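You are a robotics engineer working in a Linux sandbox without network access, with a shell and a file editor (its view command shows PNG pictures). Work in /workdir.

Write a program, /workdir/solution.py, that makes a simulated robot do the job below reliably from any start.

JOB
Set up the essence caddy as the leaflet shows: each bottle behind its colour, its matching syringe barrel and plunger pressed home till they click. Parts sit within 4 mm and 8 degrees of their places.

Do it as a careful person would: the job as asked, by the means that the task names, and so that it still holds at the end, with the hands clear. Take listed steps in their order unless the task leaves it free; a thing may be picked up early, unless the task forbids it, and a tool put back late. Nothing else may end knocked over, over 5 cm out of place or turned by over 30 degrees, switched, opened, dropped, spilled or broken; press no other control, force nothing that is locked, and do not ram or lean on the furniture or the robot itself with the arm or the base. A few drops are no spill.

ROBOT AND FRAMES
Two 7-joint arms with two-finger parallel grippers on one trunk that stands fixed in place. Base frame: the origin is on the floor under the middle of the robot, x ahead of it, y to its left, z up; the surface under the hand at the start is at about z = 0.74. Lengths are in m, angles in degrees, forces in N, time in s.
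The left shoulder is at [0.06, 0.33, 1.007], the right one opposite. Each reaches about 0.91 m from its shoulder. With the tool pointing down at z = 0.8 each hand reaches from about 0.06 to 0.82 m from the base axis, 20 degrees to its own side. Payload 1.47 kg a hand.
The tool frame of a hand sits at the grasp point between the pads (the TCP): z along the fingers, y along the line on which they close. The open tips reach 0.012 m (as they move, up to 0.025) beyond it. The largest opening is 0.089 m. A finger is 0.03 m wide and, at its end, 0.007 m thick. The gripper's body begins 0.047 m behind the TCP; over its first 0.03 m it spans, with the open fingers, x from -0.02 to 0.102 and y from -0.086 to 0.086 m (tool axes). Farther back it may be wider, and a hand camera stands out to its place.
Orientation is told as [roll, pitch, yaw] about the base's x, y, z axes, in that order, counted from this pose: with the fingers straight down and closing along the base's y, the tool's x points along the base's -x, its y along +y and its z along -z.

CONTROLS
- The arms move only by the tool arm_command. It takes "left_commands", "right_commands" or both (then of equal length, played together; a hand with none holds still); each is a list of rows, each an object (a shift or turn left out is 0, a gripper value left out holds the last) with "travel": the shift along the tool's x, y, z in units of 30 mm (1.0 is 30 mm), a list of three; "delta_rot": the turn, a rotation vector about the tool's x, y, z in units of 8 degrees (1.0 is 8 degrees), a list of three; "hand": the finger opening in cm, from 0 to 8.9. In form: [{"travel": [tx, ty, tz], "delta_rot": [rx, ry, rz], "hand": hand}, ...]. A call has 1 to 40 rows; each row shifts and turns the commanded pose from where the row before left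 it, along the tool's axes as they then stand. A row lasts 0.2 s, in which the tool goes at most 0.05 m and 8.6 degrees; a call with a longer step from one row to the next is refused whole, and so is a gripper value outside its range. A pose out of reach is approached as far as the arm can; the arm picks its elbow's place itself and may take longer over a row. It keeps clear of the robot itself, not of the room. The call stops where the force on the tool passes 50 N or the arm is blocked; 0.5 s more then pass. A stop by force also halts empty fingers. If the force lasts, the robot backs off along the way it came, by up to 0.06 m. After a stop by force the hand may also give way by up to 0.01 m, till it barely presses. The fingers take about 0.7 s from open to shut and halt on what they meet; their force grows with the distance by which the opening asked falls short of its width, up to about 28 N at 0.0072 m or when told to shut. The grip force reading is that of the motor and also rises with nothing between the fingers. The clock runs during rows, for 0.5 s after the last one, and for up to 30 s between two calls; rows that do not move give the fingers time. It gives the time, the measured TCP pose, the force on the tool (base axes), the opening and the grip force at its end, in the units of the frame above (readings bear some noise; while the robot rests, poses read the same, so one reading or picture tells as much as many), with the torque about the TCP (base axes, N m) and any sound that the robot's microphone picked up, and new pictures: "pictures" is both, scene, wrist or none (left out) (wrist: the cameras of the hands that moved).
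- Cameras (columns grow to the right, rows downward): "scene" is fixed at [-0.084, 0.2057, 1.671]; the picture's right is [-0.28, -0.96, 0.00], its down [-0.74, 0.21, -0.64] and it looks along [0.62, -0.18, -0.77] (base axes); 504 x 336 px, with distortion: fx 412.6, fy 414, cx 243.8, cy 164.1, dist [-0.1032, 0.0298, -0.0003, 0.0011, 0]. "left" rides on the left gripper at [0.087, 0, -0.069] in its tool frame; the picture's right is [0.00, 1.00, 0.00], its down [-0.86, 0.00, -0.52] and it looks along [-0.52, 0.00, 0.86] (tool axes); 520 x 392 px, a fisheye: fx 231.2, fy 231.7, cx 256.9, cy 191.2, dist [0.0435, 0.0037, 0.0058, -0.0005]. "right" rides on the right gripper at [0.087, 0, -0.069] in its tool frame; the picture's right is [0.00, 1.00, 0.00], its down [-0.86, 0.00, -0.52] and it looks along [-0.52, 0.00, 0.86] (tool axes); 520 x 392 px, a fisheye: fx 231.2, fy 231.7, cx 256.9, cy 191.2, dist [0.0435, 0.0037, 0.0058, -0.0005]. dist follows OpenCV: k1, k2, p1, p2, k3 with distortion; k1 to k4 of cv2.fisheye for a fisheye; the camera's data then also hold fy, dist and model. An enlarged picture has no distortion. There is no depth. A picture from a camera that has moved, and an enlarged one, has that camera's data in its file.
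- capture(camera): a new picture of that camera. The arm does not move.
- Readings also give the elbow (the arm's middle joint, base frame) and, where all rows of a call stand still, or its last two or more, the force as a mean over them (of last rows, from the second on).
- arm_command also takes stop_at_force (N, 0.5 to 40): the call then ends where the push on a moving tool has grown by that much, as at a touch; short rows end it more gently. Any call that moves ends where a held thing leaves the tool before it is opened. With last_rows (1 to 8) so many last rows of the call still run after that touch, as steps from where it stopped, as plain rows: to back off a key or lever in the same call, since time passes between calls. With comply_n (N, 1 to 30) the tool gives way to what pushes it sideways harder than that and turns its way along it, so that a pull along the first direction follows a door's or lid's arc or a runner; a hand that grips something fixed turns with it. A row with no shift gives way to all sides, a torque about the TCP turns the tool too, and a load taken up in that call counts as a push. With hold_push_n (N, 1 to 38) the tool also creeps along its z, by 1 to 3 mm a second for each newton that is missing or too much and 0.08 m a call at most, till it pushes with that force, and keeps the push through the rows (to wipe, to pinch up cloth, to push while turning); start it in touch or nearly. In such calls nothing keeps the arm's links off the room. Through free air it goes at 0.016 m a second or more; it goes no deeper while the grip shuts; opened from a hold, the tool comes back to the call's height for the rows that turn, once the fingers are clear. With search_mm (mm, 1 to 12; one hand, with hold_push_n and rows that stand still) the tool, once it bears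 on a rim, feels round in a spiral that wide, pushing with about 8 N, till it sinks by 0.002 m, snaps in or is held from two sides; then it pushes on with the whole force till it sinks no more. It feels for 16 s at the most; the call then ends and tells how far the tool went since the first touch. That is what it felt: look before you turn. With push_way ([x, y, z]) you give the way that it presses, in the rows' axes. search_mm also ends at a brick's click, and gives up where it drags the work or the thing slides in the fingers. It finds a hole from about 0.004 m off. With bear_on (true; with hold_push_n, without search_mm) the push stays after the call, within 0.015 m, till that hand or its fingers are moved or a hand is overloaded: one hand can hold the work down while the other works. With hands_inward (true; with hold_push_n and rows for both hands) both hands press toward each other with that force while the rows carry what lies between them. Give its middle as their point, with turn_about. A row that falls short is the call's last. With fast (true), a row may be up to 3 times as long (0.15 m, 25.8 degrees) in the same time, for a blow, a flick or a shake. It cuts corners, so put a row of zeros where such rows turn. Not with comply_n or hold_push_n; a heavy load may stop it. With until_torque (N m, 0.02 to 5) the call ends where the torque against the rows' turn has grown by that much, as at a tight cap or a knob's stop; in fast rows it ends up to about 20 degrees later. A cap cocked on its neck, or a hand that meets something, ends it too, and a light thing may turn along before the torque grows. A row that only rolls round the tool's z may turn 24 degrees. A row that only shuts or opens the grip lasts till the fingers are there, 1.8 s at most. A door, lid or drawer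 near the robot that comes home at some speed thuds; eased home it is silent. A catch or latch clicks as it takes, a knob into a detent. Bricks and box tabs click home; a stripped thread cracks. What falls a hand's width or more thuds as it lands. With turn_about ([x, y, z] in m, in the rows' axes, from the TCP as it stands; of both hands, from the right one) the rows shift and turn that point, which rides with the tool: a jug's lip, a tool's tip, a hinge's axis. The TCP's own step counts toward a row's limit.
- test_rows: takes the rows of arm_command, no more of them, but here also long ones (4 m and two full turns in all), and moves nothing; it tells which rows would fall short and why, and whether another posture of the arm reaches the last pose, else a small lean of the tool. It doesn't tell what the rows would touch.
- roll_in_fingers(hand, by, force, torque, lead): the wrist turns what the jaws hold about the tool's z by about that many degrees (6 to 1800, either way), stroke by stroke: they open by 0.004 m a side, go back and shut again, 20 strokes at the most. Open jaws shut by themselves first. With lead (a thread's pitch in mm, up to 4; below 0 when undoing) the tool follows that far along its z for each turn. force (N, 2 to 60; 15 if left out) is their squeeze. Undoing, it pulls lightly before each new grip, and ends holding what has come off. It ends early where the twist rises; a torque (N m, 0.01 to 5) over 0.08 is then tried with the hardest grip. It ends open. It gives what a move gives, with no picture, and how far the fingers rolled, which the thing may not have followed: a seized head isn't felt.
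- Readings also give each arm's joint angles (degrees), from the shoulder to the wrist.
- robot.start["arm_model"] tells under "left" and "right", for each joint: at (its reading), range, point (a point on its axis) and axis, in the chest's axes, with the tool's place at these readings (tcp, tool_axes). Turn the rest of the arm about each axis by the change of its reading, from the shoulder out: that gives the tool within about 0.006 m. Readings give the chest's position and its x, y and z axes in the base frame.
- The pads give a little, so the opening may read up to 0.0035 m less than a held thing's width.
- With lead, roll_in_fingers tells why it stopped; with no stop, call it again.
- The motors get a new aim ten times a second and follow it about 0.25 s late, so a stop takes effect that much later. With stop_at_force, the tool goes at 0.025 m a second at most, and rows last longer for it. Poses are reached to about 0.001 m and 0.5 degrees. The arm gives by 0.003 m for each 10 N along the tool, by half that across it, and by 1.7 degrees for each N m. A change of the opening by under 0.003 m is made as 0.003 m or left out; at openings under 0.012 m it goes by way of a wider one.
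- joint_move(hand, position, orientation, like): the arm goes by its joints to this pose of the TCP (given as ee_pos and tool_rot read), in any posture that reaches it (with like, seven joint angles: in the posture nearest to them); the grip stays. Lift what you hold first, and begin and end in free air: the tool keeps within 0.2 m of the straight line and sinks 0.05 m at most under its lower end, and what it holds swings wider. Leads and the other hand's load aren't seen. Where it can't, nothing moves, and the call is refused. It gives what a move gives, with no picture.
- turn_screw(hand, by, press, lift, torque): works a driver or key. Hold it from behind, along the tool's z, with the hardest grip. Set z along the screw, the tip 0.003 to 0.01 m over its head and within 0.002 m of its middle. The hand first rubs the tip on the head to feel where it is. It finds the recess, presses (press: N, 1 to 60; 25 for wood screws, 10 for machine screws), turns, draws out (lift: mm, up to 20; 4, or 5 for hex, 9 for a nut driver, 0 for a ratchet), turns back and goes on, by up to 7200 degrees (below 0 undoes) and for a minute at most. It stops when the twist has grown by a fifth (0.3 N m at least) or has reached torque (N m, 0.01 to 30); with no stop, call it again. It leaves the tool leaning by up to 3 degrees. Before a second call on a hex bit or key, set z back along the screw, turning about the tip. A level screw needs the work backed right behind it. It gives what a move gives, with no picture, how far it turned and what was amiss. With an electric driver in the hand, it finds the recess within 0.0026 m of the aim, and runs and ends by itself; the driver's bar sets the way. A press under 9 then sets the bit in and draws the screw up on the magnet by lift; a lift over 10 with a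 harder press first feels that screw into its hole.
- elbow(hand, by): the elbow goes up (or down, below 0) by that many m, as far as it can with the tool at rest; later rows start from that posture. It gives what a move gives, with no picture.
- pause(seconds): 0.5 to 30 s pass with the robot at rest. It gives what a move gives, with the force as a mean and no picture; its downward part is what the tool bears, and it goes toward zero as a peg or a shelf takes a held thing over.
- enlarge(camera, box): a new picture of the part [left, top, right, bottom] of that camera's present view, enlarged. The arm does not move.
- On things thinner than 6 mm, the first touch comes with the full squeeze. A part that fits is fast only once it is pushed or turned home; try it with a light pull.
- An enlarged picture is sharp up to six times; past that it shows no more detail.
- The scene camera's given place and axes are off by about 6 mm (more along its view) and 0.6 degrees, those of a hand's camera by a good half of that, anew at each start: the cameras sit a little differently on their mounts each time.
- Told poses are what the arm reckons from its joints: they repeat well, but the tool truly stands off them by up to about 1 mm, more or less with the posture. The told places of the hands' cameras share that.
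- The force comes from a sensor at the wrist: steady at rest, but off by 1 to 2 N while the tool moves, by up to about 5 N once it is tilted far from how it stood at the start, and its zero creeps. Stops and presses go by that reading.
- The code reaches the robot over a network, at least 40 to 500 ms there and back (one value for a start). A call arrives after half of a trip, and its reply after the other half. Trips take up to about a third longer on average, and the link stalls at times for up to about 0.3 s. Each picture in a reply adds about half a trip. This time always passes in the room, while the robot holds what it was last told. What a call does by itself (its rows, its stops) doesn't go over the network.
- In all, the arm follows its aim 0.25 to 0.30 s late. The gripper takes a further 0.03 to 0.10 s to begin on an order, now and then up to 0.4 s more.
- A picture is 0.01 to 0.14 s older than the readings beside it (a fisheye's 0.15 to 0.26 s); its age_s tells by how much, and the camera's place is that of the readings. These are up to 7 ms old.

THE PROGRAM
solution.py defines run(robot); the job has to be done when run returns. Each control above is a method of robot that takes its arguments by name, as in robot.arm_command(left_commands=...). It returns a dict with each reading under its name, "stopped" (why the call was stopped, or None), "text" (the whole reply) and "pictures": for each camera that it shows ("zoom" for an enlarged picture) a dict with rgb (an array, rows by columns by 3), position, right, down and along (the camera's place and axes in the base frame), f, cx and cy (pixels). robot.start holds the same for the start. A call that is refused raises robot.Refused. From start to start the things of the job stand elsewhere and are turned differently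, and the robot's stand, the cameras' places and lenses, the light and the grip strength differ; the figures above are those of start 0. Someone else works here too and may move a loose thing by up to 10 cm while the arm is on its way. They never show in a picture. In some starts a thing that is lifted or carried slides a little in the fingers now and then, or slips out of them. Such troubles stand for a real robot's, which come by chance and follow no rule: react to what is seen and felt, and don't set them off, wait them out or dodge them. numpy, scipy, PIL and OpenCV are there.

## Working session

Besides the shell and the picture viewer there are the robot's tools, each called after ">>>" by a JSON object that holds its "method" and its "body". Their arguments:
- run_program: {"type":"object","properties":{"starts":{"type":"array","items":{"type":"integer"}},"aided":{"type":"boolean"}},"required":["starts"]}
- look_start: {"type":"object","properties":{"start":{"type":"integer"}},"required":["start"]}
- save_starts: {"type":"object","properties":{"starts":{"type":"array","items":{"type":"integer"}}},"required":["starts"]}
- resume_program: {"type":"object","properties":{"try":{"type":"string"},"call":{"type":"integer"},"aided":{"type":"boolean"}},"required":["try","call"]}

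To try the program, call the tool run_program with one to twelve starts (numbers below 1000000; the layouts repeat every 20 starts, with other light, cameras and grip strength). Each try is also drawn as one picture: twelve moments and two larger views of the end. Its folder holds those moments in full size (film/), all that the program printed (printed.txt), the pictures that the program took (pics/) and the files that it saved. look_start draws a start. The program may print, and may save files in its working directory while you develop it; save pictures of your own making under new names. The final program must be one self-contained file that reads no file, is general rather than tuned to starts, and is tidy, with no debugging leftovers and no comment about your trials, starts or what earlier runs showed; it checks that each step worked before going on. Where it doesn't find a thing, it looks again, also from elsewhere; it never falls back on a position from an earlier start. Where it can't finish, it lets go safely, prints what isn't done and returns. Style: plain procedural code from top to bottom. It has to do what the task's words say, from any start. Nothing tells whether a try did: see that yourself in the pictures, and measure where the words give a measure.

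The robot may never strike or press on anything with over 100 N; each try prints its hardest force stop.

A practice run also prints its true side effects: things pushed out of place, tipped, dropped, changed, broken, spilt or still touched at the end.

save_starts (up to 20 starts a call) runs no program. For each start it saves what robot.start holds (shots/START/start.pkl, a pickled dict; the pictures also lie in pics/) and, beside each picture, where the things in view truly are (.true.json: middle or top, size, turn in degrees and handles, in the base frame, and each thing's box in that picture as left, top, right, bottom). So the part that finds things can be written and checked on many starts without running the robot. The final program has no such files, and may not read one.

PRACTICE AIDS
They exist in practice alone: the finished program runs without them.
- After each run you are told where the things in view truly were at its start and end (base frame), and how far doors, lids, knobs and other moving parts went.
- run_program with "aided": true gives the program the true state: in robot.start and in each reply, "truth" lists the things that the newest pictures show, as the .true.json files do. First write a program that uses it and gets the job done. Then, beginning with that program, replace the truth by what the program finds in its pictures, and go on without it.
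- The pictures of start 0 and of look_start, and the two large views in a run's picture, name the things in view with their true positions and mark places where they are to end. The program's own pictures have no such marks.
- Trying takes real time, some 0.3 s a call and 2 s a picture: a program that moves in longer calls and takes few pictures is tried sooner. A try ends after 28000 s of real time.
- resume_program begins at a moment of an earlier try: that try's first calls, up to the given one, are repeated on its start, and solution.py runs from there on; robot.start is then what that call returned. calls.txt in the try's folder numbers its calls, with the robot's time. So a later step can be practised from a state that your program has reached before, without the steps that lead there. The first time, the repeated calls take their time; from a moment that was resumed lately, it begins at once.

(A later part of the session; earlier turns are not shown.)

View /workdir/a.png

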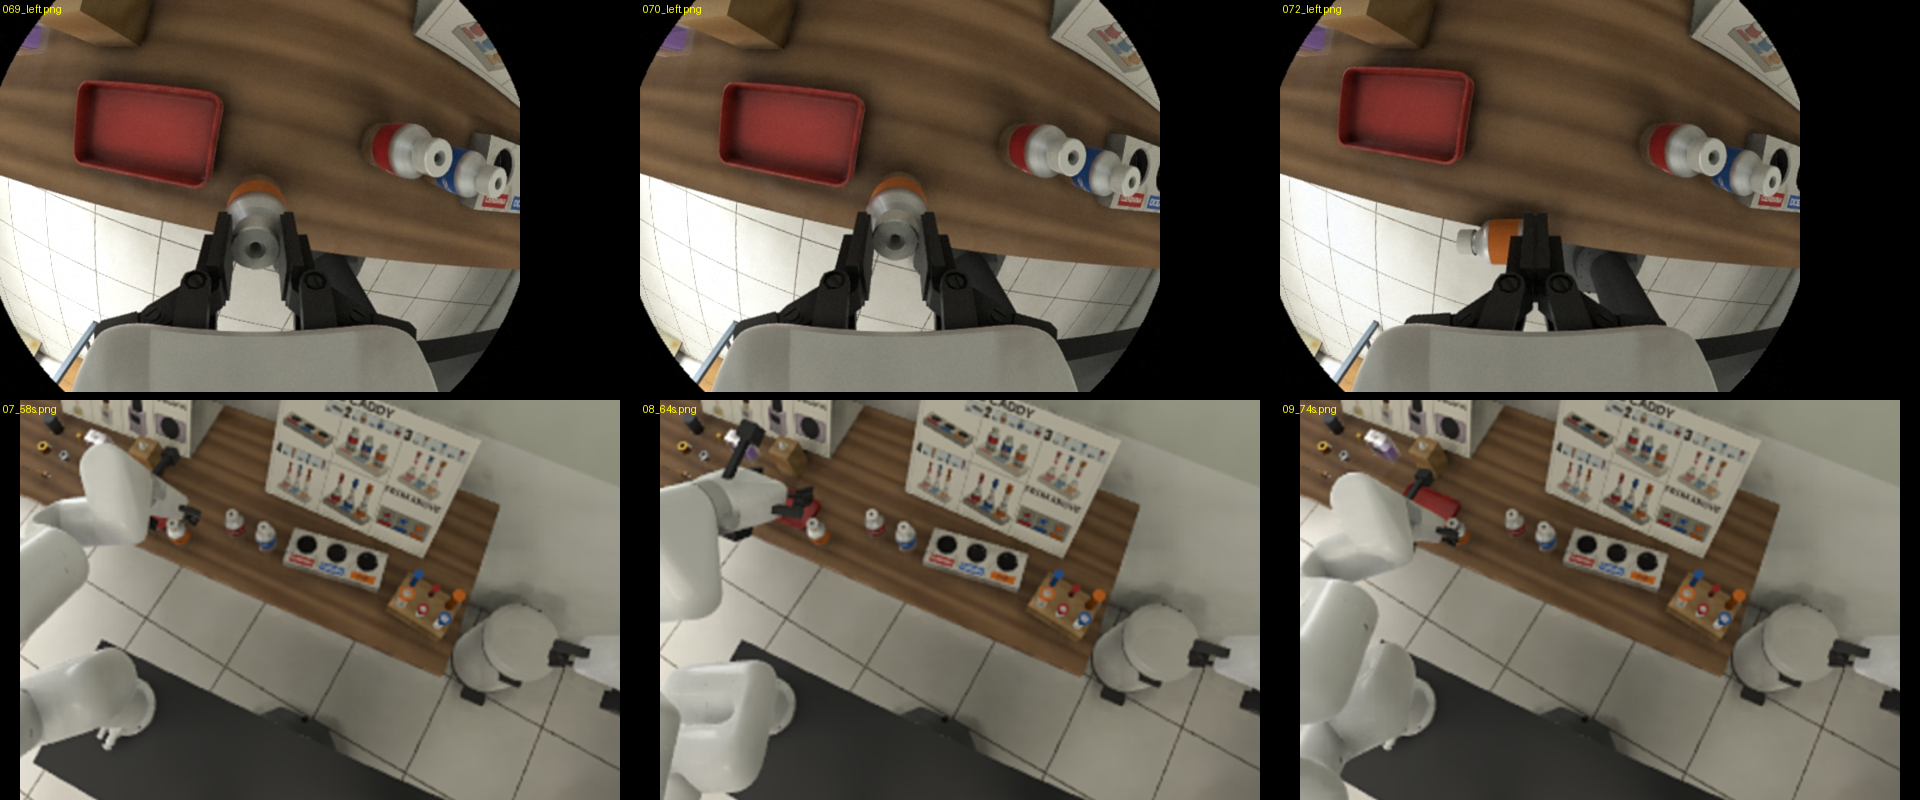

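```bash
cd /workdir; ls; wc -l src.py devtail.py; cat build.sh exp.sh
```

```text
a.png
build.sh
cal_cam.pkl
cal_tool.pkl
chk.py
col.py
collect.py
data.py
devtail.py
e1.py
exp.sh
lib0.py
lib1.py
m_left.png
m_right.png
m_scene0.png
m_scene1.png
mm.py
mont.py
mont2.py
off.py
pics
rect.py
runs
shots
showlog.py
solution.py
src.py
start0
sv.py
t_b.py
t_c.py
t_cal.py
t_col.py
t_r.py
t_s.py
t_spot.py
truths.txt
v1.png
v2.png
vis.py
  718 src.py
   62 devtail.py
  780 total
#!/bin/bash
# build.sh dev|final
cd /workdir
if [ "$1" = final ]; then grep -v '# DEV$' src.py > solution.py; else cat src.py devtail.py > solution.py; fi
python3 -c "import ast;ast.parse(open('solution.py').read())" && wc -l solution.py
#!/bin/bash
# exp.sh file : library + experiment as solution.py
cd /workdir; cat src.py devtail.py > solution.py
cat >> solution.py <<'EOT'
def begin(robot):
    robot=watch(robot); DEV["halt"]=0
    known.update(reply=robot.start, heading={"left":0,"right":0}, white={}, mount={}, lens={}, tops={}, placed={}, clicked=False)
    return robot
def tr(r,n):
    t=[t for t in r.get("truth") or [] if t["name"]==n]
    return (t[0]["centre"],t[0]["tilt"]) if t else None
EOT
cat $1 >> solution.py
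```

```bash
cd /workdir; sed -n 1,420p src.py
```

```text
"""Sets up the essence caddy: bottles into their wells, then the barrels, then the plungers."""
import cv2
import numpy as np
from scipy.optimize import least_squares
from scipy.spatial.transform import Rotation

# ---- The kit (m). A part is (kind, colour); where it stands is told by the middle of its top.
UP = np.array([0.0, 0.0, 1.0])
TABLE = 0.74
COLOURS = ("orange", "blue", "red")
CADDY_TOP = TABLE + 0.030
CADDY_HALF = (0.1135, 0.0445)
LABEL_HALF = (0.0277, 0.0092)
LABEL_Y, WELL_Y, WELL_RADIUS = -0.030, 0.011, 0.0226
SLOT_X = {"red": -0.072, "blue": 0.0, "orange": 0.072}
BODY_RADIUS = 0.0225
TOP_RADIUS = {"bottle": {"red": 0.0135, "blue": 0.0135, "orange": 0.0135},
              "barrel": {"red": 0.012, "blue": 0.0135, "orange": 0.0159},
              "plunger": {"red": 0.009, "blue": 0.0105, "orange": 0.0129}}
LENGTH = {"bottle": {"red": 0.088, "blue": 0.088, "orange": 0.088},
          "barrel": {"red": 0.072, "blue": 0.088, "orange": 0.100},
          "plunger": {"red": 0.078, "blue": 0.094, "orange": 0.106}}
BORE = {"red": 0.006, "blue": 0.0075, "orange": 0.0099}
STORED_FOOT = {"bottle": TABLE, "barrel": TABLE + 0.006, "plunger": TABLE + 0.006}
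HOME_FOOT = {"bottle": TABLE + 0.008, "barrel": TABLE + 0.086, "plunger": TABLE + 0.099}

# ---- The robot. A hand's angles are (heading, lean, tilt) in degrees; at 0, 0, 0 the fingers
# point down with the camera on the far side, and a tilt swings the fingers away from the robot.
SIDE = {"left": 1, "right": -1}
HAND_FOR = {"bottle": "left", "barrel": "right", "plunger": "right"}
CAMERA_AT = np.array([0.087, 0.0, -0.0695])
CAMERA_AXES = np.array([[0, 1, 0], [-0.8564, 0, -0.5163], [-0.5163, 0, 0.8564]]).T
FINGER_TIP = 0.025
GRIP_DEPTH = {"bottle": 0.010, "barrel": 0.003, "plunger": 0.004}
HIGH = 1.10

known = {}


def ramp(x, low, high):
    return np.clip((x - low) / (high - low), 0, 1)


def unit(v):
    return v / (np.linalg.norm(v, axis=-1, keepdims=True) + 1e-12)


def turn(yaw):
    return Rotation.from_euler("z", yaw).as_matrix()


def size(part):
    kind, colour = part
    return TOP_RADIUS[kind][colour], LENGTH[kind][colour]


# ---------------------------------------------------------------- moving

def tool_axes(angles):
    heading, lean, tilt = angles
    return Rotation.from_euler("ZXY", [heading, lean, -tilt], degrees=True).as_matrix() * [1, -1, -1]


def tool_pose(hand):
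    reply = known["reply"]
    axes = Rotation.from_euler("xyz", reply[hand + "_tool_rot"], degrees=True).as_matrix() * [-1, 1, -1]
    return np.array(reply[hand + "_ee_pos"]), axes


def angles_of(axes, heading_near):
    heading, lean, tilt = Rotation.from_matrix(axes * [1, -1, -1]).as_euler("ZXY", degrees=True)
    return np.array([heading_near + (heading - heading_near + 180) % 360 - 180, lean, -tilt])


def hand_angles(hand):
    known["heading"][hand] = (angles := angles_of(tool_pose(hand)[1], known["heading"][hand]))[0]
    return angles


def play(robot, hand, rows, **options):
    """Plays rows on one arm; tells whether all of them ran."""
    for first in range(0, len(rows), 40):
        reply = known["reply"] = robot.arm_command(**{hand + "_commands": rows[first:first + 40]}, **options)
        known["clicked"] |= "snap" in str(reply.get("heard"))
        if reply["stopped"]:
            return False
    return True


def go(robot, hand, place, angles, within=0.0007):
    """Moves through free air in a straight line and corrects what is left; tells whether it got there."""
    for _ in range(3):
        here, axes = tool_pose(hand)
        start = hand_angles(hand)
        way, swing = place - here, np.array(angles) - start
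        if np.linalg.norm(way) < within and np.abs(swing).max() < 700 * within:
            return True
        count = int(max(np.linalg.norm(way) / 0.04, np.abs(swing).sum() / 8, 1)) + 1
        rows = []
        for i in range(1, count + 1):
            after = tool_axes(start + swing * i / count)
            rows.append({"travel": (axes.T @ way / count / 0.03).tolist(),
                         "delta_rot": (Rotation.from_matrix(axes.T @ after).as_rotvec(degrees=True) / 8).tolist()})
            axes = after
        done = play(robot, hand, rows + [{}])
        known["heading"][hand] = angles[0] if done else start[0] + swing[0] / 2
        if not done:
            return False
    return np.linalg.norm(place - tool_pose(hand)[0]) < within + 0.002


def slide(robot, hand, legs, touch=None):
    """Shifts the hand by (way, step) legs from where it was last sent; tells whether it went all the way."""
    axes = tool_pose(hand)[1]
    rows = []
    for way, step in legs:
        count = int(np.linalg.norm(way) / step) + 1
        rows += [{"travel": (axes.T @ way / count / 0.03).tolist()}] * count
    return play(robot, hand, rows + [{}], **({"stop_at_force": touch} if touch else {}))


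def set_fingers(robot, hand, opening):
    play(robot, hand, [{"hand": 100 * opening}, {}])
    return known["reply"][hand + "_grip_width"]


def safe_level(start, end, hang):
    """The height at which the hand, with so much hanging under it, clears all that stands along the way."""
    way = (end - start)[:2]
    level = TABLE + 0.115
    for top in known["tops"].values():
        along = np.clip((top - start)[:2] @ way / (way @ way + 1e-9), 0, 1)
        if np.linalg.norm((top - start)[:2] - along * way) < 0.11:
            level = max(level, top[2])
    return level + hang + 0.015


def travel(robot, hand, place, angles, hang=0.03):
    """Up, across and down."""
    here = tool_pose(hand)[0]
    level = safe_level(here, place, hang)
    if here[2] < level - 0.005 and not go(robot, hand, np.r_[here[:2], level], hand_angles(hand), 0.01):
        return False
    if place[2] < level - 0.005 and not go(robot, hand, np.r_[place[:2], level], angles, 0.01):
        return False
    return go(robot, hand, place, angles, 0.004)


def park(robot, hand):
    travel(robot, hand, np.array([0.40, 0.38 * SIDE[hand], HIGH]), (0, 0, 10))


# ---------------------------------------------------------------- choosing how to hold the hand

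def shoulder(hand):
    return np.array([0.06, 0.33 * SIDE[hand], 1.007])


def bearing(hand, place):
    way = place[:2] - shoulder(hand)[:2]
    return np.degrees(np.arctan2(way[1], way[0]))


def reach_slack(hand, place, axes):
    """How far the wrist stays from being stretched out or folded up."""
    flange = place - 0.247 * axes[:, 2] - shoulder(hand)
    wrist = flange - 0.076 * unit(flange - (flange @ axes[:, 2]) * axes[:, 2])
    return min(0.645 - np.linalg.norm(wrist), np.linalg.norm(wrist) - 0.18, np.linalg.norm(wrist[:2]) - 0.14)


def hand_outline(opening):
    """Points on the outside of the fingers, knuckles, camera and body, in the tool frame."""
    fingers = [(x, side * (opening / 2 + out), z) for x in (-0.015, 0, 0.015) for side in (-1, 1)
               for out, z in ((0.007, 0.025), (0.014, 0.008), (0.026, -0.02), (0.036, -0.035), (0.045, -0.05))]
    camera = [(x, y, -0.047) for x in (-0.02, 0.02, 0.06, 0.102) for y in (-0.035, 0, 0.035)]
    body = [(-0.045, y, z) for y in (-0.03, 0, 0.03) for z in (-0.08, -0.11, -0.14)]
    return np.array(fingers + camera + body)


def clearance(place, axes, opening, ignored):
    points = place + hand_outline(opening) @ axes.T
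    gap = points[:, 2].min() - TABLE
    for part, top in known["tops"].items():
        if part not in ignored:
            radius = BODY_RADIUS if part[0] == "bottle" else size(part)[0]
            aside = np.linalg.norm(points[:, :2] - top[:2], axis=1) - radius
            gap = min(gap, np.maximum(aside, points[:, 2] - top[2]).min())
    return gap


def under_camera(top, axes, height):
    """Where the hand stands, at that height, when its camera is right above a place."""
    back = max((axes @ CAMERA_AT) @ (out := unit(axes[:, 0] * [1, 1, 0])), 0.04)
    return np.r_[(top - back * out)[:2], height]


def best_heading(hand, top, tilt, high, opening, ignored):
    """The cheapest heading for working at a place with that tilt: (cost, heading)."""
    options = []
    for off in range(-130, 131, 10):
        heading = bearing(hand, top) + off
        axes = tool_axes((heading, 0, tilt))
        slack = min(reach_slack(hand, place, axes)
                    for place in (top, np.r_[top[:2], high], under_camera(top, axes, high)))
        gap = clearance(top - 0.005 * axes[:, 2], axes, opening, ignored)
        cost = (off / 60) ** 2 + (max(0.04 - slack, 0) / 0.015) ** 2 + (max(0.018 - gap, 0) / 0.005) ** 2
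        options.append((cost + 100 * (slack < 0) + 100 * (gap < 0.002), heading))
    return min(options)


def choose_hold(part, top, goal):
    """Hand angles for taking a part and for putting it in; they share a tilt, so that it stays upright."""
    hand, (radius, length) = HAND_FOR[part[0]], size(part)
    slot = [other for other in known["tops"] if other[1] == part[1] and known["placed"].get(other)] + [part]
    high = safe_level(top, goal, length + 0.005)
    options = []
    for tilt in range(5, 61, 5):
        take = best_heading(hand, top, tilt, high, 2 * radius + 0.014, [part])
        put = best_heading(hand, goal, tilt, max(high, goal[2] + 0.07), 2 * radius + 0.014, slot)
        options.append((take[0] + put[0] + ((tilt - 15) / 10) ** 2, (take[1], 0, tilt), (put[1], 0, tilt)))
    note("plan", part, "cost %.1f" % min(options)[0], np.round(min(options)[1:]).tolist())  # DEV
    return min(options)[1:]


# ---------------------------------------------------------------- pictures

def colour_maps(rgb, white):
    """For each pixel: how red, blue, orange and colourless it is (0 to 1), and its log brightness."""
    rgb = cv2.GaussianBlur(rgb.astype(np.float32), (0, 0), 0.7) * (white.mean() / white).astype(np.float32)
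    log = np.log(rgb + 5)
    u, v = log[..., 0] - log[..., 1], log[..., 2] - log[..., 1]
    return {"red": ramp(u - np.abs(v - 0.04), 0.2, 0.6),
            "blue": ramp(np.minimum(-u, v), 0.08, 0.32),
            "orange": ramp(u, 0.27, 0.47) * ramp(-v / np.maximum(u, 0.1), 0.35, 0.65),
            "plain": 1 - ramp(np.hypot(u, v), 0.10, 0.24),
            "light": np.log(rgb.min(axis=2) + 10)}


def seat_camera(view, mount):
    """Places the view's camera from its tool pose and the mount's error (shift, turn)."""
    place, axes = view["tool"]
    view["at"] = place + axes @ (CAMERA_AT + mount[:3])
    view["axes"] = axes @ CAMERA_AXES @ Rotation.from_rotvec(mount[3:]).as_matrix()


def make_view(hand, picture):
    view = {"tool": tool_pose(hand), "fisheye": picture.get("dist"), "middle": (picture["cx"], picture["cy"]),
            "focal": (picture["f"], picture.get("fy", picture["f"])),
            "maps": colour_maps(picture["rgb"], known["white"][hand])}
    seat_camera(view, known["mount"][hand])
    keep(view, hand, picture)  # DEV
    return view


def project(view, points):
    q = (points - view["at"]) @ view["axes"]
    if view["fisheye"] is None:
        scale = 1 / np.maximum(q[..., 2], 1e-6)
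    else:
        off = np.maximum(np.hypot(q[..., 0], q[..., 1]), 1e-9)
        angle = np.minimum(np.arctan2(off, q[..., 2]), 1.5)
        scale = angle * (1 + sum(k * angle ** (2 * i + 2) for i, k in enumerate(view["fisheye"]))) / off
    return q[..., :2] * scale[..., None] * view["focal"] + view["middle"]


def look(robot, hand):
    return make_view(hand, robot.capture(camera=hand)["pictures"][hand])


def look_closely(robot, hand, points, margin):
    """An enlarged picture of some points and so much round them."""
    lens = known["lens"][hand]
    lens["tool"] = tool_pose(hand)
    seat_camera(lens, known["mount"][hand])
    pixels = project(lens, np.array(points))
    rim = lens["focal"][0] * margin / np.linalg.norm(np.array(points) - lens["at"], axis=1, keepdims=True)
    low, high = (pixels - rim).min(axis=0), (pixels + rim).max(axis=0)
    rows, columns = lens["maps"]["light"].shape
    half = np.clip((high - low).max() / 2, 30, rows / 2 - 1)
    middle = np.clip((low + high) / 2, half, np.array([columns, rows]) - 1 - half)
    box = [int(v) for v in (*(middle - half), *(middle + half))]
    return make_view(hand, robot.enlarge(camera=hand, box=box)["pictures"]["zoom"])


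def sample(view, name, points):
    """A map's values at rows of points in the room; nan outside the picture."""
    pixels = np.clip(project(view, points), -1e4, 1e4).astype(np.float32)
    return cv2.remap(view["maps"][name], pixels[..., 0], pixels[..., 1], cv2.INTER_LINEAR, borderValue=np.nan)


# ---------------------------------------------------------------- spotting things

def plane_grid(middle, half, step):
    xs, ys = (np.arange(-h, h + step / 2, step) for h in half)
    return np.stack(np.meshgrid(xs, ys, [0.0], indexing="ij"), axis=-1)[:, :, 0] + middle


def flatten(view, name, grid):
    return np.nan_to_num(sample(view, name, grid))


def ring_mean(image, inner, outer, step):
    cells = int(outer / step) + 1
    radius = np.hypot(*np.mgrid[-cells:cells + 1, -cells:cells + 1]) * step
    kernel = ((radius >= inner) & (radius <= outer)).astype(np.float32)
    return cv2.filter2D(image, -1, kernel / kernel.sum())


def top_score(view, part, grid, step):
    """How much each place of a level grid looks like the top of that part."""
    (kind, colour), radius = part, size(part)[0]
    if kind == "bottle":
        light = flatten(view, "light", grid)
        hole = ramp(ring_mean(light, 0.007, 0.011, step) - ring_mean(light, 0, 0.003, step), 0, 1.0)
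        plain = flatten(view, "plain", grid)
        white = ring_mean(plain * ramp(light, 4.0, 4.5), 0.007, 0.013, step)
        return np.sqrt(hole) * white ** 2 * ring_mean(plain, 0, 0.007, step)
    tint = flatten(view, colour, grid)
    alone = 1 - ring_mean(tint, radius + 0.002, radius + 0.005, step)
    if kind == "barrel":
        hollow = 1 - ring_mean(tint, 0, BORE[colour] - 0.002, step)
        return ring_mean(tint, BORE[colour] + 0.001, radius - 0.001, step) ** 2 * alone * hollow
    return ring_mean(tint, 0, radius - 0.001, step) ** 2 * ring_mean(tint, 0, 0.004, step) * alone ** 2


def band_score(views, caps, colour, grid):
    """How much of that colour shows where a bottle's band would be, in the views that see its side."""
    total, weights = 0, 0.05
    for view, cap in zip(views, caps):
        sight = unit(view["at"] - grid) * [1, 1, 0]
        toward = unit(sight)
        across = np.cross(UP, toward)
        middle = grid - 0.05 * UP
        band = np.mean([flatten(view, colour, middle + BODY_RADIUS * (np.cos(a) * toward + np.sin(a) * across))
                        for a in (-0.7, 0, 0.7)], axis=0)
        paper = np.minimum(*[flatten(view, "plain", middle + side * across) for side in (-0.033, 0.033)])
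        weight = cv2.dilate(cap, np.ones((3, 3))) * ramp(np.linalg.norm(sight, axis=-1), 0.15, 0.5)
        total, weights = total + weight * band * (1 - 0.9 * paper), weights + weight
    return total / weights


def agree(scores):
    """What one view alone shows counts a little, what a second confirms counts in full."""
    ranked = np.sort([cv2.dilate(s.astype(np.float32), np.ones((3, 3))) for s in scores], axis=0)
    return np.sqrt(ranked[-1] * (0.15 * ranked[-1] + 0.85 * ranked[-2])) + 0.05 * np.mean(scores, axis=0)


def spot_part(views, part, middle, half):
    """The likeliest places of a standing part, best first."""
    step = 0.002
    grid = plane_grid([*middle[:2], STORED_FOOT[part[0]] + size(part)[1]], half, step)
    tops = [top_score(view, part, grid, step).clip(0) for view in views]
    score = agree(tops)
    if part[0] == "bottle":
        score = score * np.sqrt(band_score(views, tops, part[1], grid))
    places = []
    while len(places) < 3 and score.max() > 0.15:
        places.append(grid[np.unravel_index(score.argmax(), score.shape)])
        note("spot", part, "%.2f" % score.max(), versus(part, places[-1]))  # DEV
        score[np.linalg.norm(grid - places[-1], axis=-1) < 0.025] = 0
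    return places


def spot_caddy(views, middle, half):
    """The caddy's likeliest (x, y, yaw), by its labels and wells, or None."""
    step = 0.004
    grid = plane_grid([*middle[:2], CADDY_TOP], half, step)
    best, caddy = 0.03, None
    for view in views:
        flat = {name: cv2.blur(flatten(view, name, grid), (3, 3)) for name in view["maps"]}
        for yaw in np.radians(np.arange(0, 360, 4)):
            def at(name, x, y):
                return np.roll(flat[name], -np.round(turn(yaw)[:2, :2] @ [x, y] / step).astype(int), axis=(0, 1))
            marble = (at("light", -0.036, WELL_Y) + at("light", 0.036, WELL_Y)) / 2
            score = at("plain", -0.036, WELL_Y) + at("plain", 0.036, WELL_Y)
            for colour, x in SLOT_X.items():
                score = score * (0.1 + sum(at(colour, x + dx, LABEL_Y) for dx in (-0.02, 0, 0.02)) / 3)
                if not known["placed"].get(("bottle", colour)):
                    score = score * (0.3 + 0.7 * ramp(marble - at("light", x, WELL_Y), 0.3, 1.1))
            if score.max() > best:
                best, caddy = score.max(), np.r_[grid[np.unravel_index(score.argmax(), score.shape)][:2], yaw]
    note("spot caddy %.2f" % best, caddy)  # DEV
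    return caddy


# ---------------------------------------------------------------- measuring things

def find_edges(view, name, sign, points, normals, reach):
    """Rays (camera axes) to where a map falls most steeply near the points, and which are clear edges."""
    steps = np.linspace(-reach, reach, 41)
    profile = sign * sample(view, name, points[:, None] + steps[:, None] * normals[:, None])
    drop = np.nan_to_num(profile[:, :-4] - profile[:, 4:])
    peak = drop.max(axis=1)
    near = np.abs(np.arange(drop.shape[1]) - drop.argmax(axis=1)[:, None]) <= 4
    weight = np.maximum(drop - peak[:, None] / 2, 0) * near + 1e-9
    offset = weight @ steps[2:-2] / weight.sum(axis=1)
    return (points + offset[:, None] * normals - view["at"]) @ view["axes"], peak > 0.12


def meet_plane(view, rays, point, normal):
    rays = rays @ view["axes"].T
    return view["at"] + rays * (((point - view["at"]) @ normal) / (rays @ normal))[:, None]


def circle(count):
    angles = np.arange(count) * 2 * np.pi / count
    return np.c_[np.cos(angles), np.sin(angles), np.zeros(count)]


def caddy_edges():
    """The edges on the caddy's top, in its own frame: (map, sign, points, normals)."""
    def rectangle(middle, half, counts):
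        pairs = [(np.roll([side * half[axis], t * half[1 - axis]], axis) + middle, np.roll([side, 0], axis))
                 for axis in (0, 1) for side in (-1, 1) for t in np.linspace(-0.85, 0.85, counts[1 - axis])]
        return np.pad(np.array(pairs), ((0, 0), (0, 0), (0, 1))).transpose(1, 0, 2)
    edges = [("light", 1, *rectangle((0, 0), CADDY_HALF, (24, 12)))]
    for colour, x in SLOT_X.items():
        edges.append((colour, 1, *rectangle((x, LABEL_Y), LABEL_HALF, (10, 4))))
        if not known["placed"].get(("bottle", colour)):
            edges.append(("light", -1, [x, WELL_Y, 0] + WELL_RADIUS * circle(24), circle(24)))
```

```bash
cd /workdir; sed -n 420,720p src.py; cat devtail.py
```

```text
            edges.append(("light", -1, [x, WELL_Y, 0] + WELL_RADIUS * circle(24), circle(24)))
    return edges


def fit_caddy(views, caddy, mount, mount_doubt):
    """Fits the caddy's (x, y, yaw) and the camera's mount to the edges; also tells the share that fits."""
    values = np.r_[caddy, mount]
    edges = caddy_edges()
    for reach in (0.008, 0.004, 0.002):
        seen = []
        for view in views:
            seat_camera(view, values[3:])
            for name, sign, points, normals in edges:
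                axes = turn(values[2])
                rays, clear = find_edges(view, name, sign, [*values[:2], CADDY_TOP] + points @ axes.T, normals @ axes.T, reach)
                seen.append((view, rays[clear], points[clear], normals[clear]))

        def misfit(v):
            middle, axes = np.r_[v[:2], CADDY_TOP], turn(v[2])
            for view in views:
                seat_camera(view, v[3:])
            gaps = [(((meet_plane(view, rays, middle, UP) - middle) @ axes - points) * normals).sum(axis=1)
                    for view, rays, points, normals in seen]
            return np.concatenate(gaps) / 0.0003

        def softened(v):
            gaps = misfit(v)
            return np.r_[np.sign(gaps) * np.sqrt(np.log1p(gaps ** 2)), (v[3:] - mount) / mount_doubt / [1, 1, 1, 2, 2, 2]]

        values = least_squares(softened, values, x_scale=1e-3, max_nfev=40).x
    share = (np.abs(misfit(values)) < 2.5).sum() / (len(views) * sum(len(edge[2]) for edge in edges))
    note("caddy", len(views), "share %.2f" % share, versus_caddy(values), np.round(values[3:] * 1000, 1))  # DEV
    return values[:3], values[3:], share


def part_rings(part, whole):
    """A part's round edges: (map, sign, radius, depth on the camera's side, depth on the far side)."""
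    (kind, colour), (radius, length) = part, size(part)
    if kind == "bottle":
        if whole:
            return [("light", 1, radius, None, 0.001), (colour, -1, BODY_RADIUS, 0.038, None),
                    (colour, 1, BODY_RADIUS, 0.063, None)]
        return [("light", -1, 0.0032, 0.004, 0.004)]
    rings = [(colour, 1, radius, 0.002, 0.0)]
    if kind == "barrel":
        rings.append((colour, -1, BORE[colour], 0.0, 0.002))
        return rings + [(colour, 1, BORE[colour] + 0.002, 0.020, None)] * whole
    return rings + [("light", -1, BORE[colour] - 0.0005, length, None)] * whole


def fit_part(view, part, top, axis, whole, reaches=(0.002, 0.001)):
    """Fits a part's top to its round edges, with `whole` its axis too; also tells the share that fits."""
    frame = Rotation.align_vectors([axis], [UP])[0].as_matrix()
    doubt = np.array([0.05, 0.05, 0.005, 0.1, 0.1] if whole else [0.05, 0.05, 1e-5, 1e-5, 1e-5])

    def pose(v):
        return top + v[:3], frame @ Rotation.from_rotvec([v[3], v[4], 0]).as_matrix()

    values = np.zeros(5)
    for reach in reaches:
        middle, axes = pose(values)
        outward = circle(72) @ axes.T
        seen, expected = [], 0
        for name, sign, radius, near_depth, far_depth in part_rings(part, whole):
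            facing = outward @ (view["at"] - middle) - radius
            for depth, chosen in ((near_depth, facing > 0), (far_depth, facing <= 0)):
                if depth is None:
                    continue
                points = middle - depth * axes[:, 2] + radius * outward
                if depth > 0.01:
                    crossing = meet_plane(view, (points - view["at"]) @ view["axes"], middle, axes[:, 2])
                    chosen = chosen & (np.linalg.norm(crossing - middle, axis=1) > size(part)[0] + 0.001)
                rays, clear = find_edges(view, name, sign, points, outward, reach)
                seen.append((rays[chosen & clear], depth, radius))
                expected += chosen.sum()

        def misfit(v):
            middle, axes = pose(v)
            centres = [middle - depth * axes[:, 2] for _, depth, _ in seen]
            return np.concatenate([np.linalg.norm(meet_plane(view, rays, centre, axes[:, 2]) - centre, axis=1) - radius
                                   for (rays, _, radius), centre in zip(seen, centres)]) / 0.00025

        def softened(v):
            gaps = misfit(v)
            return np.r_[np.sign(gaps) * np.sqrt(np.log1p(gaps ** 2)), v / doubt]

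        values = least_squares(softened, values, x_scale=1e-3, max_nfev=40).x
    middle, axes = pose(values)
    return middle, axes[:, 2], (np.abs(misfit(values)) < 2).sum() / max(expected, 1)


def measure_top(robot, hand, part, guess, slack=0.015):
    """The top of an upright part within `slack` of a guess, from a close look; None if it isn't there."""
    radius, step = size(part)[0], 0.0005
    view = look_closely(robot, hand, [guess], slack + radius + 0.006)
    grid = plane_grid(guess, [slack + radius + 0.005] * 2, step)
    score = top_score(view, part, grid, step) * (np.linalg.norm(grid - guess, axis=-1) < slack)
    top, _, share = fit_part(view, part, grid[np.unravel_index(score.argmax(), score.shape)], UP, False)
    note("top", part, "score %.2f share %.2f" % (score.max(), share), versus(part, top))  # DEV
    tag(view, "top", part, top)  # DEV
    return top if score.max() > 0.3 and share > 0.5 else None


def measure_held(robot, hand, part, grip):
    """Looks at the part in the fingers; gives its top and its axis in the tool frame."""
    place, axes = tool_pose(hand)
    top, axis = place + axes @ grip[0], axes @ grip[1]
    view = look_closely(robot, hand, [top, top - size(part)[1] * axis], 0.025)
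    found, leaning, share = fit_part(view, part, top, axis, True, (0.004, 0.002, 0.001))
    note("held", part, "share %.2f" % share, "shift", np.round(axes.T @ (found - top) * 1000, 1), "tilt", np.round(np.degrees(leaning[:2]), 1), versus(part, found, leaning))  # DEV
    tag(view, "held", part, top)  # DEV
    return grip


# ---------------------------------------------------------------- finding things

def survey(robot, hand):
    """Pictures of the table on that hand's side, far and near."""
    views = []
    for x, y, tilt in ((0.44, 0.34, 8), (0.40, 0.34, 45), (0.44, 0.08, 42), (0.45, 0.08, 8)):
        go(robot, hand, np.array([x, y * SIDE[hand], HIGH]), (0, 0, tilt), 0.01)
        views.append(look(robot, hand))
    return views


def view_from_above(robot, hand, place, height, off=0, hang=0.03):
    """Brings the camera above a place, with the hand turned by about `off` from the arm's line."""
    options = []
    for tilt in range(0, 51, 5):
        for swing in range(-120, 121, 10):
            angles = (bearing(hand, place) + swing, 0, tilt)
            spot = under_camera(place, tool_axes(angles), height)
            slack = reach_slack(hand, spot, tool_axes(angles))
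            cost = ((swing - off) / 30) ** 2 + ((tilt - 15) / 15) ** 2 + (max(0.04 - slack, 0) / 0.012) ** 2
            options.append((cost, angles, tuple(spot)))
    _, angles, spot = min(options)
    return travel(robot, hand, np.array(spot), angles, hang)


def caddy_point(x, y, z):
    caddy = known["caddy"]
    return turn(caddy[2]) @ [x, y, z] + [*caddy[:2], 0]


def look_at_caddy(robot, hand):
    corners = [caddy_point(x * CADDY_HALF[0], y * CADDY_HALF[1], CADDY_TOP) for x in (-1, 1) for y in (-1, 1)]
    return look_closely(robot, hand, corners, 0.015)


def calibrate(robot, hand):
    """Finds how the hand's camera sits on its mount, from three views of the caddy."""
    views = []
    for x, off in ((-0.05, 55), (0.0, 0), (0.05, -55)):
        view_from_above(robot, hand, caddy_point(x, 0, CADDY_TOP), 0.94, off)
        views.append(look_at_caddy(robot, hand))
    caddy, mount, share = fit_caddy(views, known["caddy"], np.zeros(6), 0.001)
    if share > 0.6:
        known["caddy"], known["mount"][hand] = caddy, mount
    return share > 0.6


def home_top(part):
    return caddy_point(SLOT_X[part[1]], WELL_Y, HOME_FOOT[part[0]] + size(part)[1])


# ---------------------------------------------------------------- handling

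def take(robot, part):
    """Picks a standing part up; gives its grip and the angles for putting it in, or None."""
    hand, (radius, length) = HAND_FOR[part[0]], size(part)
    top = known["tops"][part]
    angles, put_angles = choose_hold(part, top, home_top(part))
    axes = tool_axes(angles)
    travel(robot, hand, under_camera(top, axes, safe_level(top, top, 0.03)), angles)
    top = measure_top(robot, hand, part, top)
    if top is None:
        return None
    known["tops"][part] = top
    set_fingers(robot, hand, 2 * radius + 0.014)
    place = top - GRIP_DEPTH[part[0]] * axes[:, 2]
    go(robot, hand, np.r_[place[:2], tool_pose(hand)[0][2]], angles, 0.002)
    go(robot, hand, place + 0.034 * UP, angles)
    if not slide(robot, hand, [(-0.034 * UP, 0.003)], touch=5):
        return None
    go(robot, hand, place, angles, 0.001)
    width = set_fingers(robot, hand, 0)
    note("grip", part, width)  # DEV
    here, axes = tool_pose(hand)
    grip = axes.T @ (top - here), axes.T @ UP
    del known["tops"][part]
    slide(robot, hand, [(0.045 * UP, 0.008)])
    return grip, put_angles


def press(robot, hand, most):
    """Pushes straight down, steering against the arm's give, till it clicks; then takes the load off."""
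    start = tool_pose(hand)[0]
    idle = known["reply"][hand + "_contact_force"][2]
    sent = np.zeros(3)
    known["clicked"] = False
    while not known["clicked"] and known["reply"][hand + "_contact_force"][2] - idle < most and sent[2] > -0.035:
        step = np.r_[(start - tool_pose(hand)[0])[:2], -0.003]
        slide(robot, hand, [(step, 0.002)])
        sent += step
        note("  press", np.round((tool_pose(hand)[0] - start) * 1000, 1), np.round(sent * 1000, 1), known["reply"][hand + "_contact_force"], known["reply"].get("heard"))  # DEV
    sunk = (tool_pose(hand)[0] - start)[2]
    slide(robot, hand, [(sunk * UP - sent, 0.002)])
    return known["clicked"]


def put_in(robot, part, grip, angles):
    kind, colour = part
    hand, (radius, length) = HAND_FOR[kind], size(part)
    axes = tool_axes(angles)
    goal = home_top(part)
    below = {"bottle": None, "barrel": ("bottle", colour), "plunger": ("barrel", colour)}[kind]
    mouth = CADDY_TOP if below is None else home_top(below)[2]
    level = max(mouth + length + 0.03, safe_level(goal, goal, length + 0.005))
    travel(robot, hand, under_camera(goal, axes, level), angles, length + 0.005)
    if below is None:
        caddy, _, share = fit_caddy([look_at_caddy(robot, hand)], known["caddy"], known["mount"][hand], 1e-6)
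        known["caddy"] = caddy
        target = np.r_[home_top(part)[:2], mouth]
    else:
        target = measure_top(robot, hand, below, home_top(below), 0.012)
    over = target + (length + 0.015) * UP - axes @ grip[0]
    go(robot, hand, np.r_[over[:2], level], angles, 0.002)
    go(robot, hand, over, angles)
    grip = measure_held(robot, hand, part, grip)
    rest = mouth - HOME_FOOT[kind]
    through = slide(robot, hand, [(-0.011 * UP, 0.004), (-0.009 * UP, 0.001)], touch=4)
    note("  mouth", through, "foot %.4f" % ((tool_pose(hand)[0] + axes @ grip[0])[2] - length), known["reply"][hand + "_contact_force"])  # DEV
    if kind == "bottle":
        slide(robot, hand, [(-(rest - 0.008) * UP, 0.003), (-0.008 * UP, 0.001)], touch=3)
    elif kind == "barrel":
        note("  clicked", press(robot, hand, 26))  # DEV
    else:
        slide(robot, hand, [(-(rest - 0.005 - 0.010) * UP, 0.004)], touch=4)
    note("  foot %.4f" % ((tool_pose(hand)[0] + axes @ grip[0])[2] - length), known["reply"][hand + "_contact_force"])  # DEV
    set_fingers(robot, hand, 2 * radius + 0.014)
    slide(robot, hand, [(0.04 * UP, 0.01)])
    known["tops"][part], known["placed"][part] = goal, True
    if kind == "plunger":
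        set_fingers(robot, hand, 0)
        place = np.r_[target[:2], goal[2] + 0.012] - axes @ [-0.013, 0, FINGER_TIP]
        go(robot, hand, np.r_[place[:2], max(place[2], tool_pose(hand)[0][2])], angles, 0.002)
        go(robot, hand, place, angles)
        slide(robot, hand, [(-0.008 * UP, 0.002)], touch=4)
        note("  clicked", press(robot, hand, 26))  # DEV
        slide(robot, hand, [(0.03 * UP, 0.01)])
        set_fingers(robot, hand, 0.05)
    return True


def run(robot):
    robot = watch(robot)  # DEV
    start = robot.start
    known.update(reply=start, heading={}, white={}, mount={}, lens={}, tops={}, placed={}, clicked=False)
    for hand in SIDE:
        picture = start["pictures"][hand]
        known["white"][hand] = np.median(picture["rgb"][365:385, 200:320], axis=(0, 1)) * [1.03, 1, 0.98] + 1
        known["mount"][hand] = np.zeros(6)
        known["lens"][hand] = make_view(hand, picture)
        known["heading"][hand] = 180 * SIDE[hand] * np.sign(start[hand + "_joint angles"][6])
        here = tool_pose(hand)[0]
        go(robot, hand, np.array([min(here[0], 0.45), here[1], HIGH]), hand_angles(hand), 0.01)
    for hand in SIDE:
        park(robot, hand)
    for hand, kinds in (("right", ("barrel", "plunger")), ("left", ("bottle",))):
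        views = survey(robot, hand)
        known["caddy"] = spot_caddy(views, (0.5, 0.05), (0.4, 0.45))
        calibrate(robot, hand)
        for view in views:
            seat_camera(view, known["mount"][hand])
        for kind in kinds:
            for colour in COLOURS:
                known["tops"][kind, colour] = spot_part(views, (kind, colour), (0.55, 0.2 * SIDE[hand]), (0.42, 0.42))[0]
        if hand == "right":
            park(robot, hand)
    for kind in ("bottle", "barrel", "plunger"):
        hand = HAND_FOR[kind]
        for colour in COLOURS:
            for attempt in range(3):
                held = take(robot, (kind, colour))
                if held is not None:
                    break
                here = tool_pose(hand)[0]
                go(robot, hand, np.r_[here[:2], max(here[2], 1.0)], hand_angles(hand), 0.01)
                set_fingers(robot, hand, 0.089)
                views = survey(robot, hand)
                for part in list(known["tops"]):
                    if HAND_FOR[part[0]] == hand and not known["placed"].get(part):
                        known["tops"][part] = spot_part(views, part, (0.55, 0.2 * SIDE[hand]), (0.42, 0.42))[0]
            if held is None:
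                print("not taken", kind, colour)
                return
            put_in(robot, (kind, colour), *held)
        if kind != "barrel":
            park(robot, HAND_FOR[kind])


# ---------------------------------------------------------------- development only
import pickle, time, traceback
np.set_printoptions(precision=4, suppress=True, linewidth=200)
DEV = {"truth": {}, "views": [], "log": [], "t": 0, "calls": 0, "elbow": 9, "force": 0}
TRUE_NAME = {"bottle": "essence bottle", "barrel": "syringe barrel", "plunger": "syringe plunger"}
def note(*a):
    DEV["log"].append("%5.1f #%d " % (DEV["t"], DEV["calls"]) + " ".join(str(x) for x in a))
def versus(part, top, axis=UP):
    t = DEV["truth"].get(part[1] + " " + TRUE_NAME[part[0]])
    if t is None: return str(np.round(top, 4))
    return "ERR %s true tilt %s" % (np.round((top - axis * size(part)[1] / 2 - t["centre"]) * 1000, 1), t["tilt"])
def versus_caddy(v):
    t = DEV["truth"].get("marble essence caddy")
    if t is None: return str(v[:3])
    return "ERR %s %.1f" % (np.round((v[:2] - t["centre"][:2]) * 1000, 1), (np.degrees(v[2]) - t["yaw"] + 180) % 360 - 180)
def keep(view, hand, picture):
    view["dev"] = dict(hand=hand, pic={k: v for k, v in picture.items() if k != "rgb"}, png=cv2.imencode(".png", picture["rgb"])[1], tool=view["tool"], mount=known["mount"][hand].copy(), white=known["white"][hand].copy(), truth=dict(DEV["truth"]), call=DEV["calls"], tags=[])
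    DEV["views"].append(view["dev"])
def tag(view, *a):
    view["dev"]["tags"].append(a)
class Watch:
    def __init__(s, robot):
        s.robot = robot; s.start = robot.start; s.Refused = robot.Refused; s.see(robot.start)
    def see(s, r):
        for t in r.get("truth") or []:
            old = DEV["truth"].get(t["name"])
            if old and "centre" in t and "syringe p" not in t["name"] and "barrel" not in t["name"] and abs(old["centre"][2] - t["centre"][2]) < 0.002 and np.linalg.norm(np.subtract(old["centre"], t["centre"])) > 0.015 and t["foot_top_z"][0] < 0.745:
                note("TRUTH MOVED", t["name"], old["centre"], t["centre"])
            DEV["truth"][t["name"]] = t
    def __getattr__(s, name):
        def call(**k):
            r = getattr(s.robot, name)(**k)
            DEV["calls"] += 1; DEV["t"] = r.get("time", DEV["t"]); s.see(r)
            for h in SIDE:
                if h + "_elbow" in r: DEV["elbow"] = min(DEV["elbow"], r[h + "_elbow"][2])
            if r.get("stopped") or r.get("heard"): note("    !", (r.get("stopped") or "").split(";")[0], r.get("heard"))
            if r.get("heard") and "thud" in r["heard"] or r.get("stopped") and "as was asked" not in r["stopped"]:
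                note(r["text"])
                if DEV.get("halt", 1):
                    for c in ("left", "right", "scene"): s.see(s.robot.capture(camera=c))
                    s.robot.pause(seconds=2); s.see(s.robot.capture(camera="scene"))
                    raise RuntimeError("trouble")
            return r
        return call
def watch(robot): return Watch(robot)
real_go = go
def go(robot, hand, place, angles, within=0.0007):
    ok = real_go(robot, hand, place, angles, within)
    if not ok: note("GO FAILED", hand, np.round(place, 3), np.round(angles), "off", np.round((tool_pose(hand)[0] - place) * 1000, 1), np.round(hand_angles(hand)), known["reply"][hand + "_joint angles"])
    return ok
real_run = run
def run(robot):
    t0 = time.time()
    try:
        real_run(robot)
    except Exception:
        note(traceback.format_exc()); print(traceback.format_exc()[-600:])
    note("END calls", DEV["calls"], "pictures", len(DEV["views"]), "lowest elbow", DEV["elbow"], "real %.0f" % (time.time() - t0))
    open("log.txt", "w").write("\n".join(DEV["log"]) + "\n")
    pickle.dump(DEV["views"], open("views.pkl", "wb"))
```

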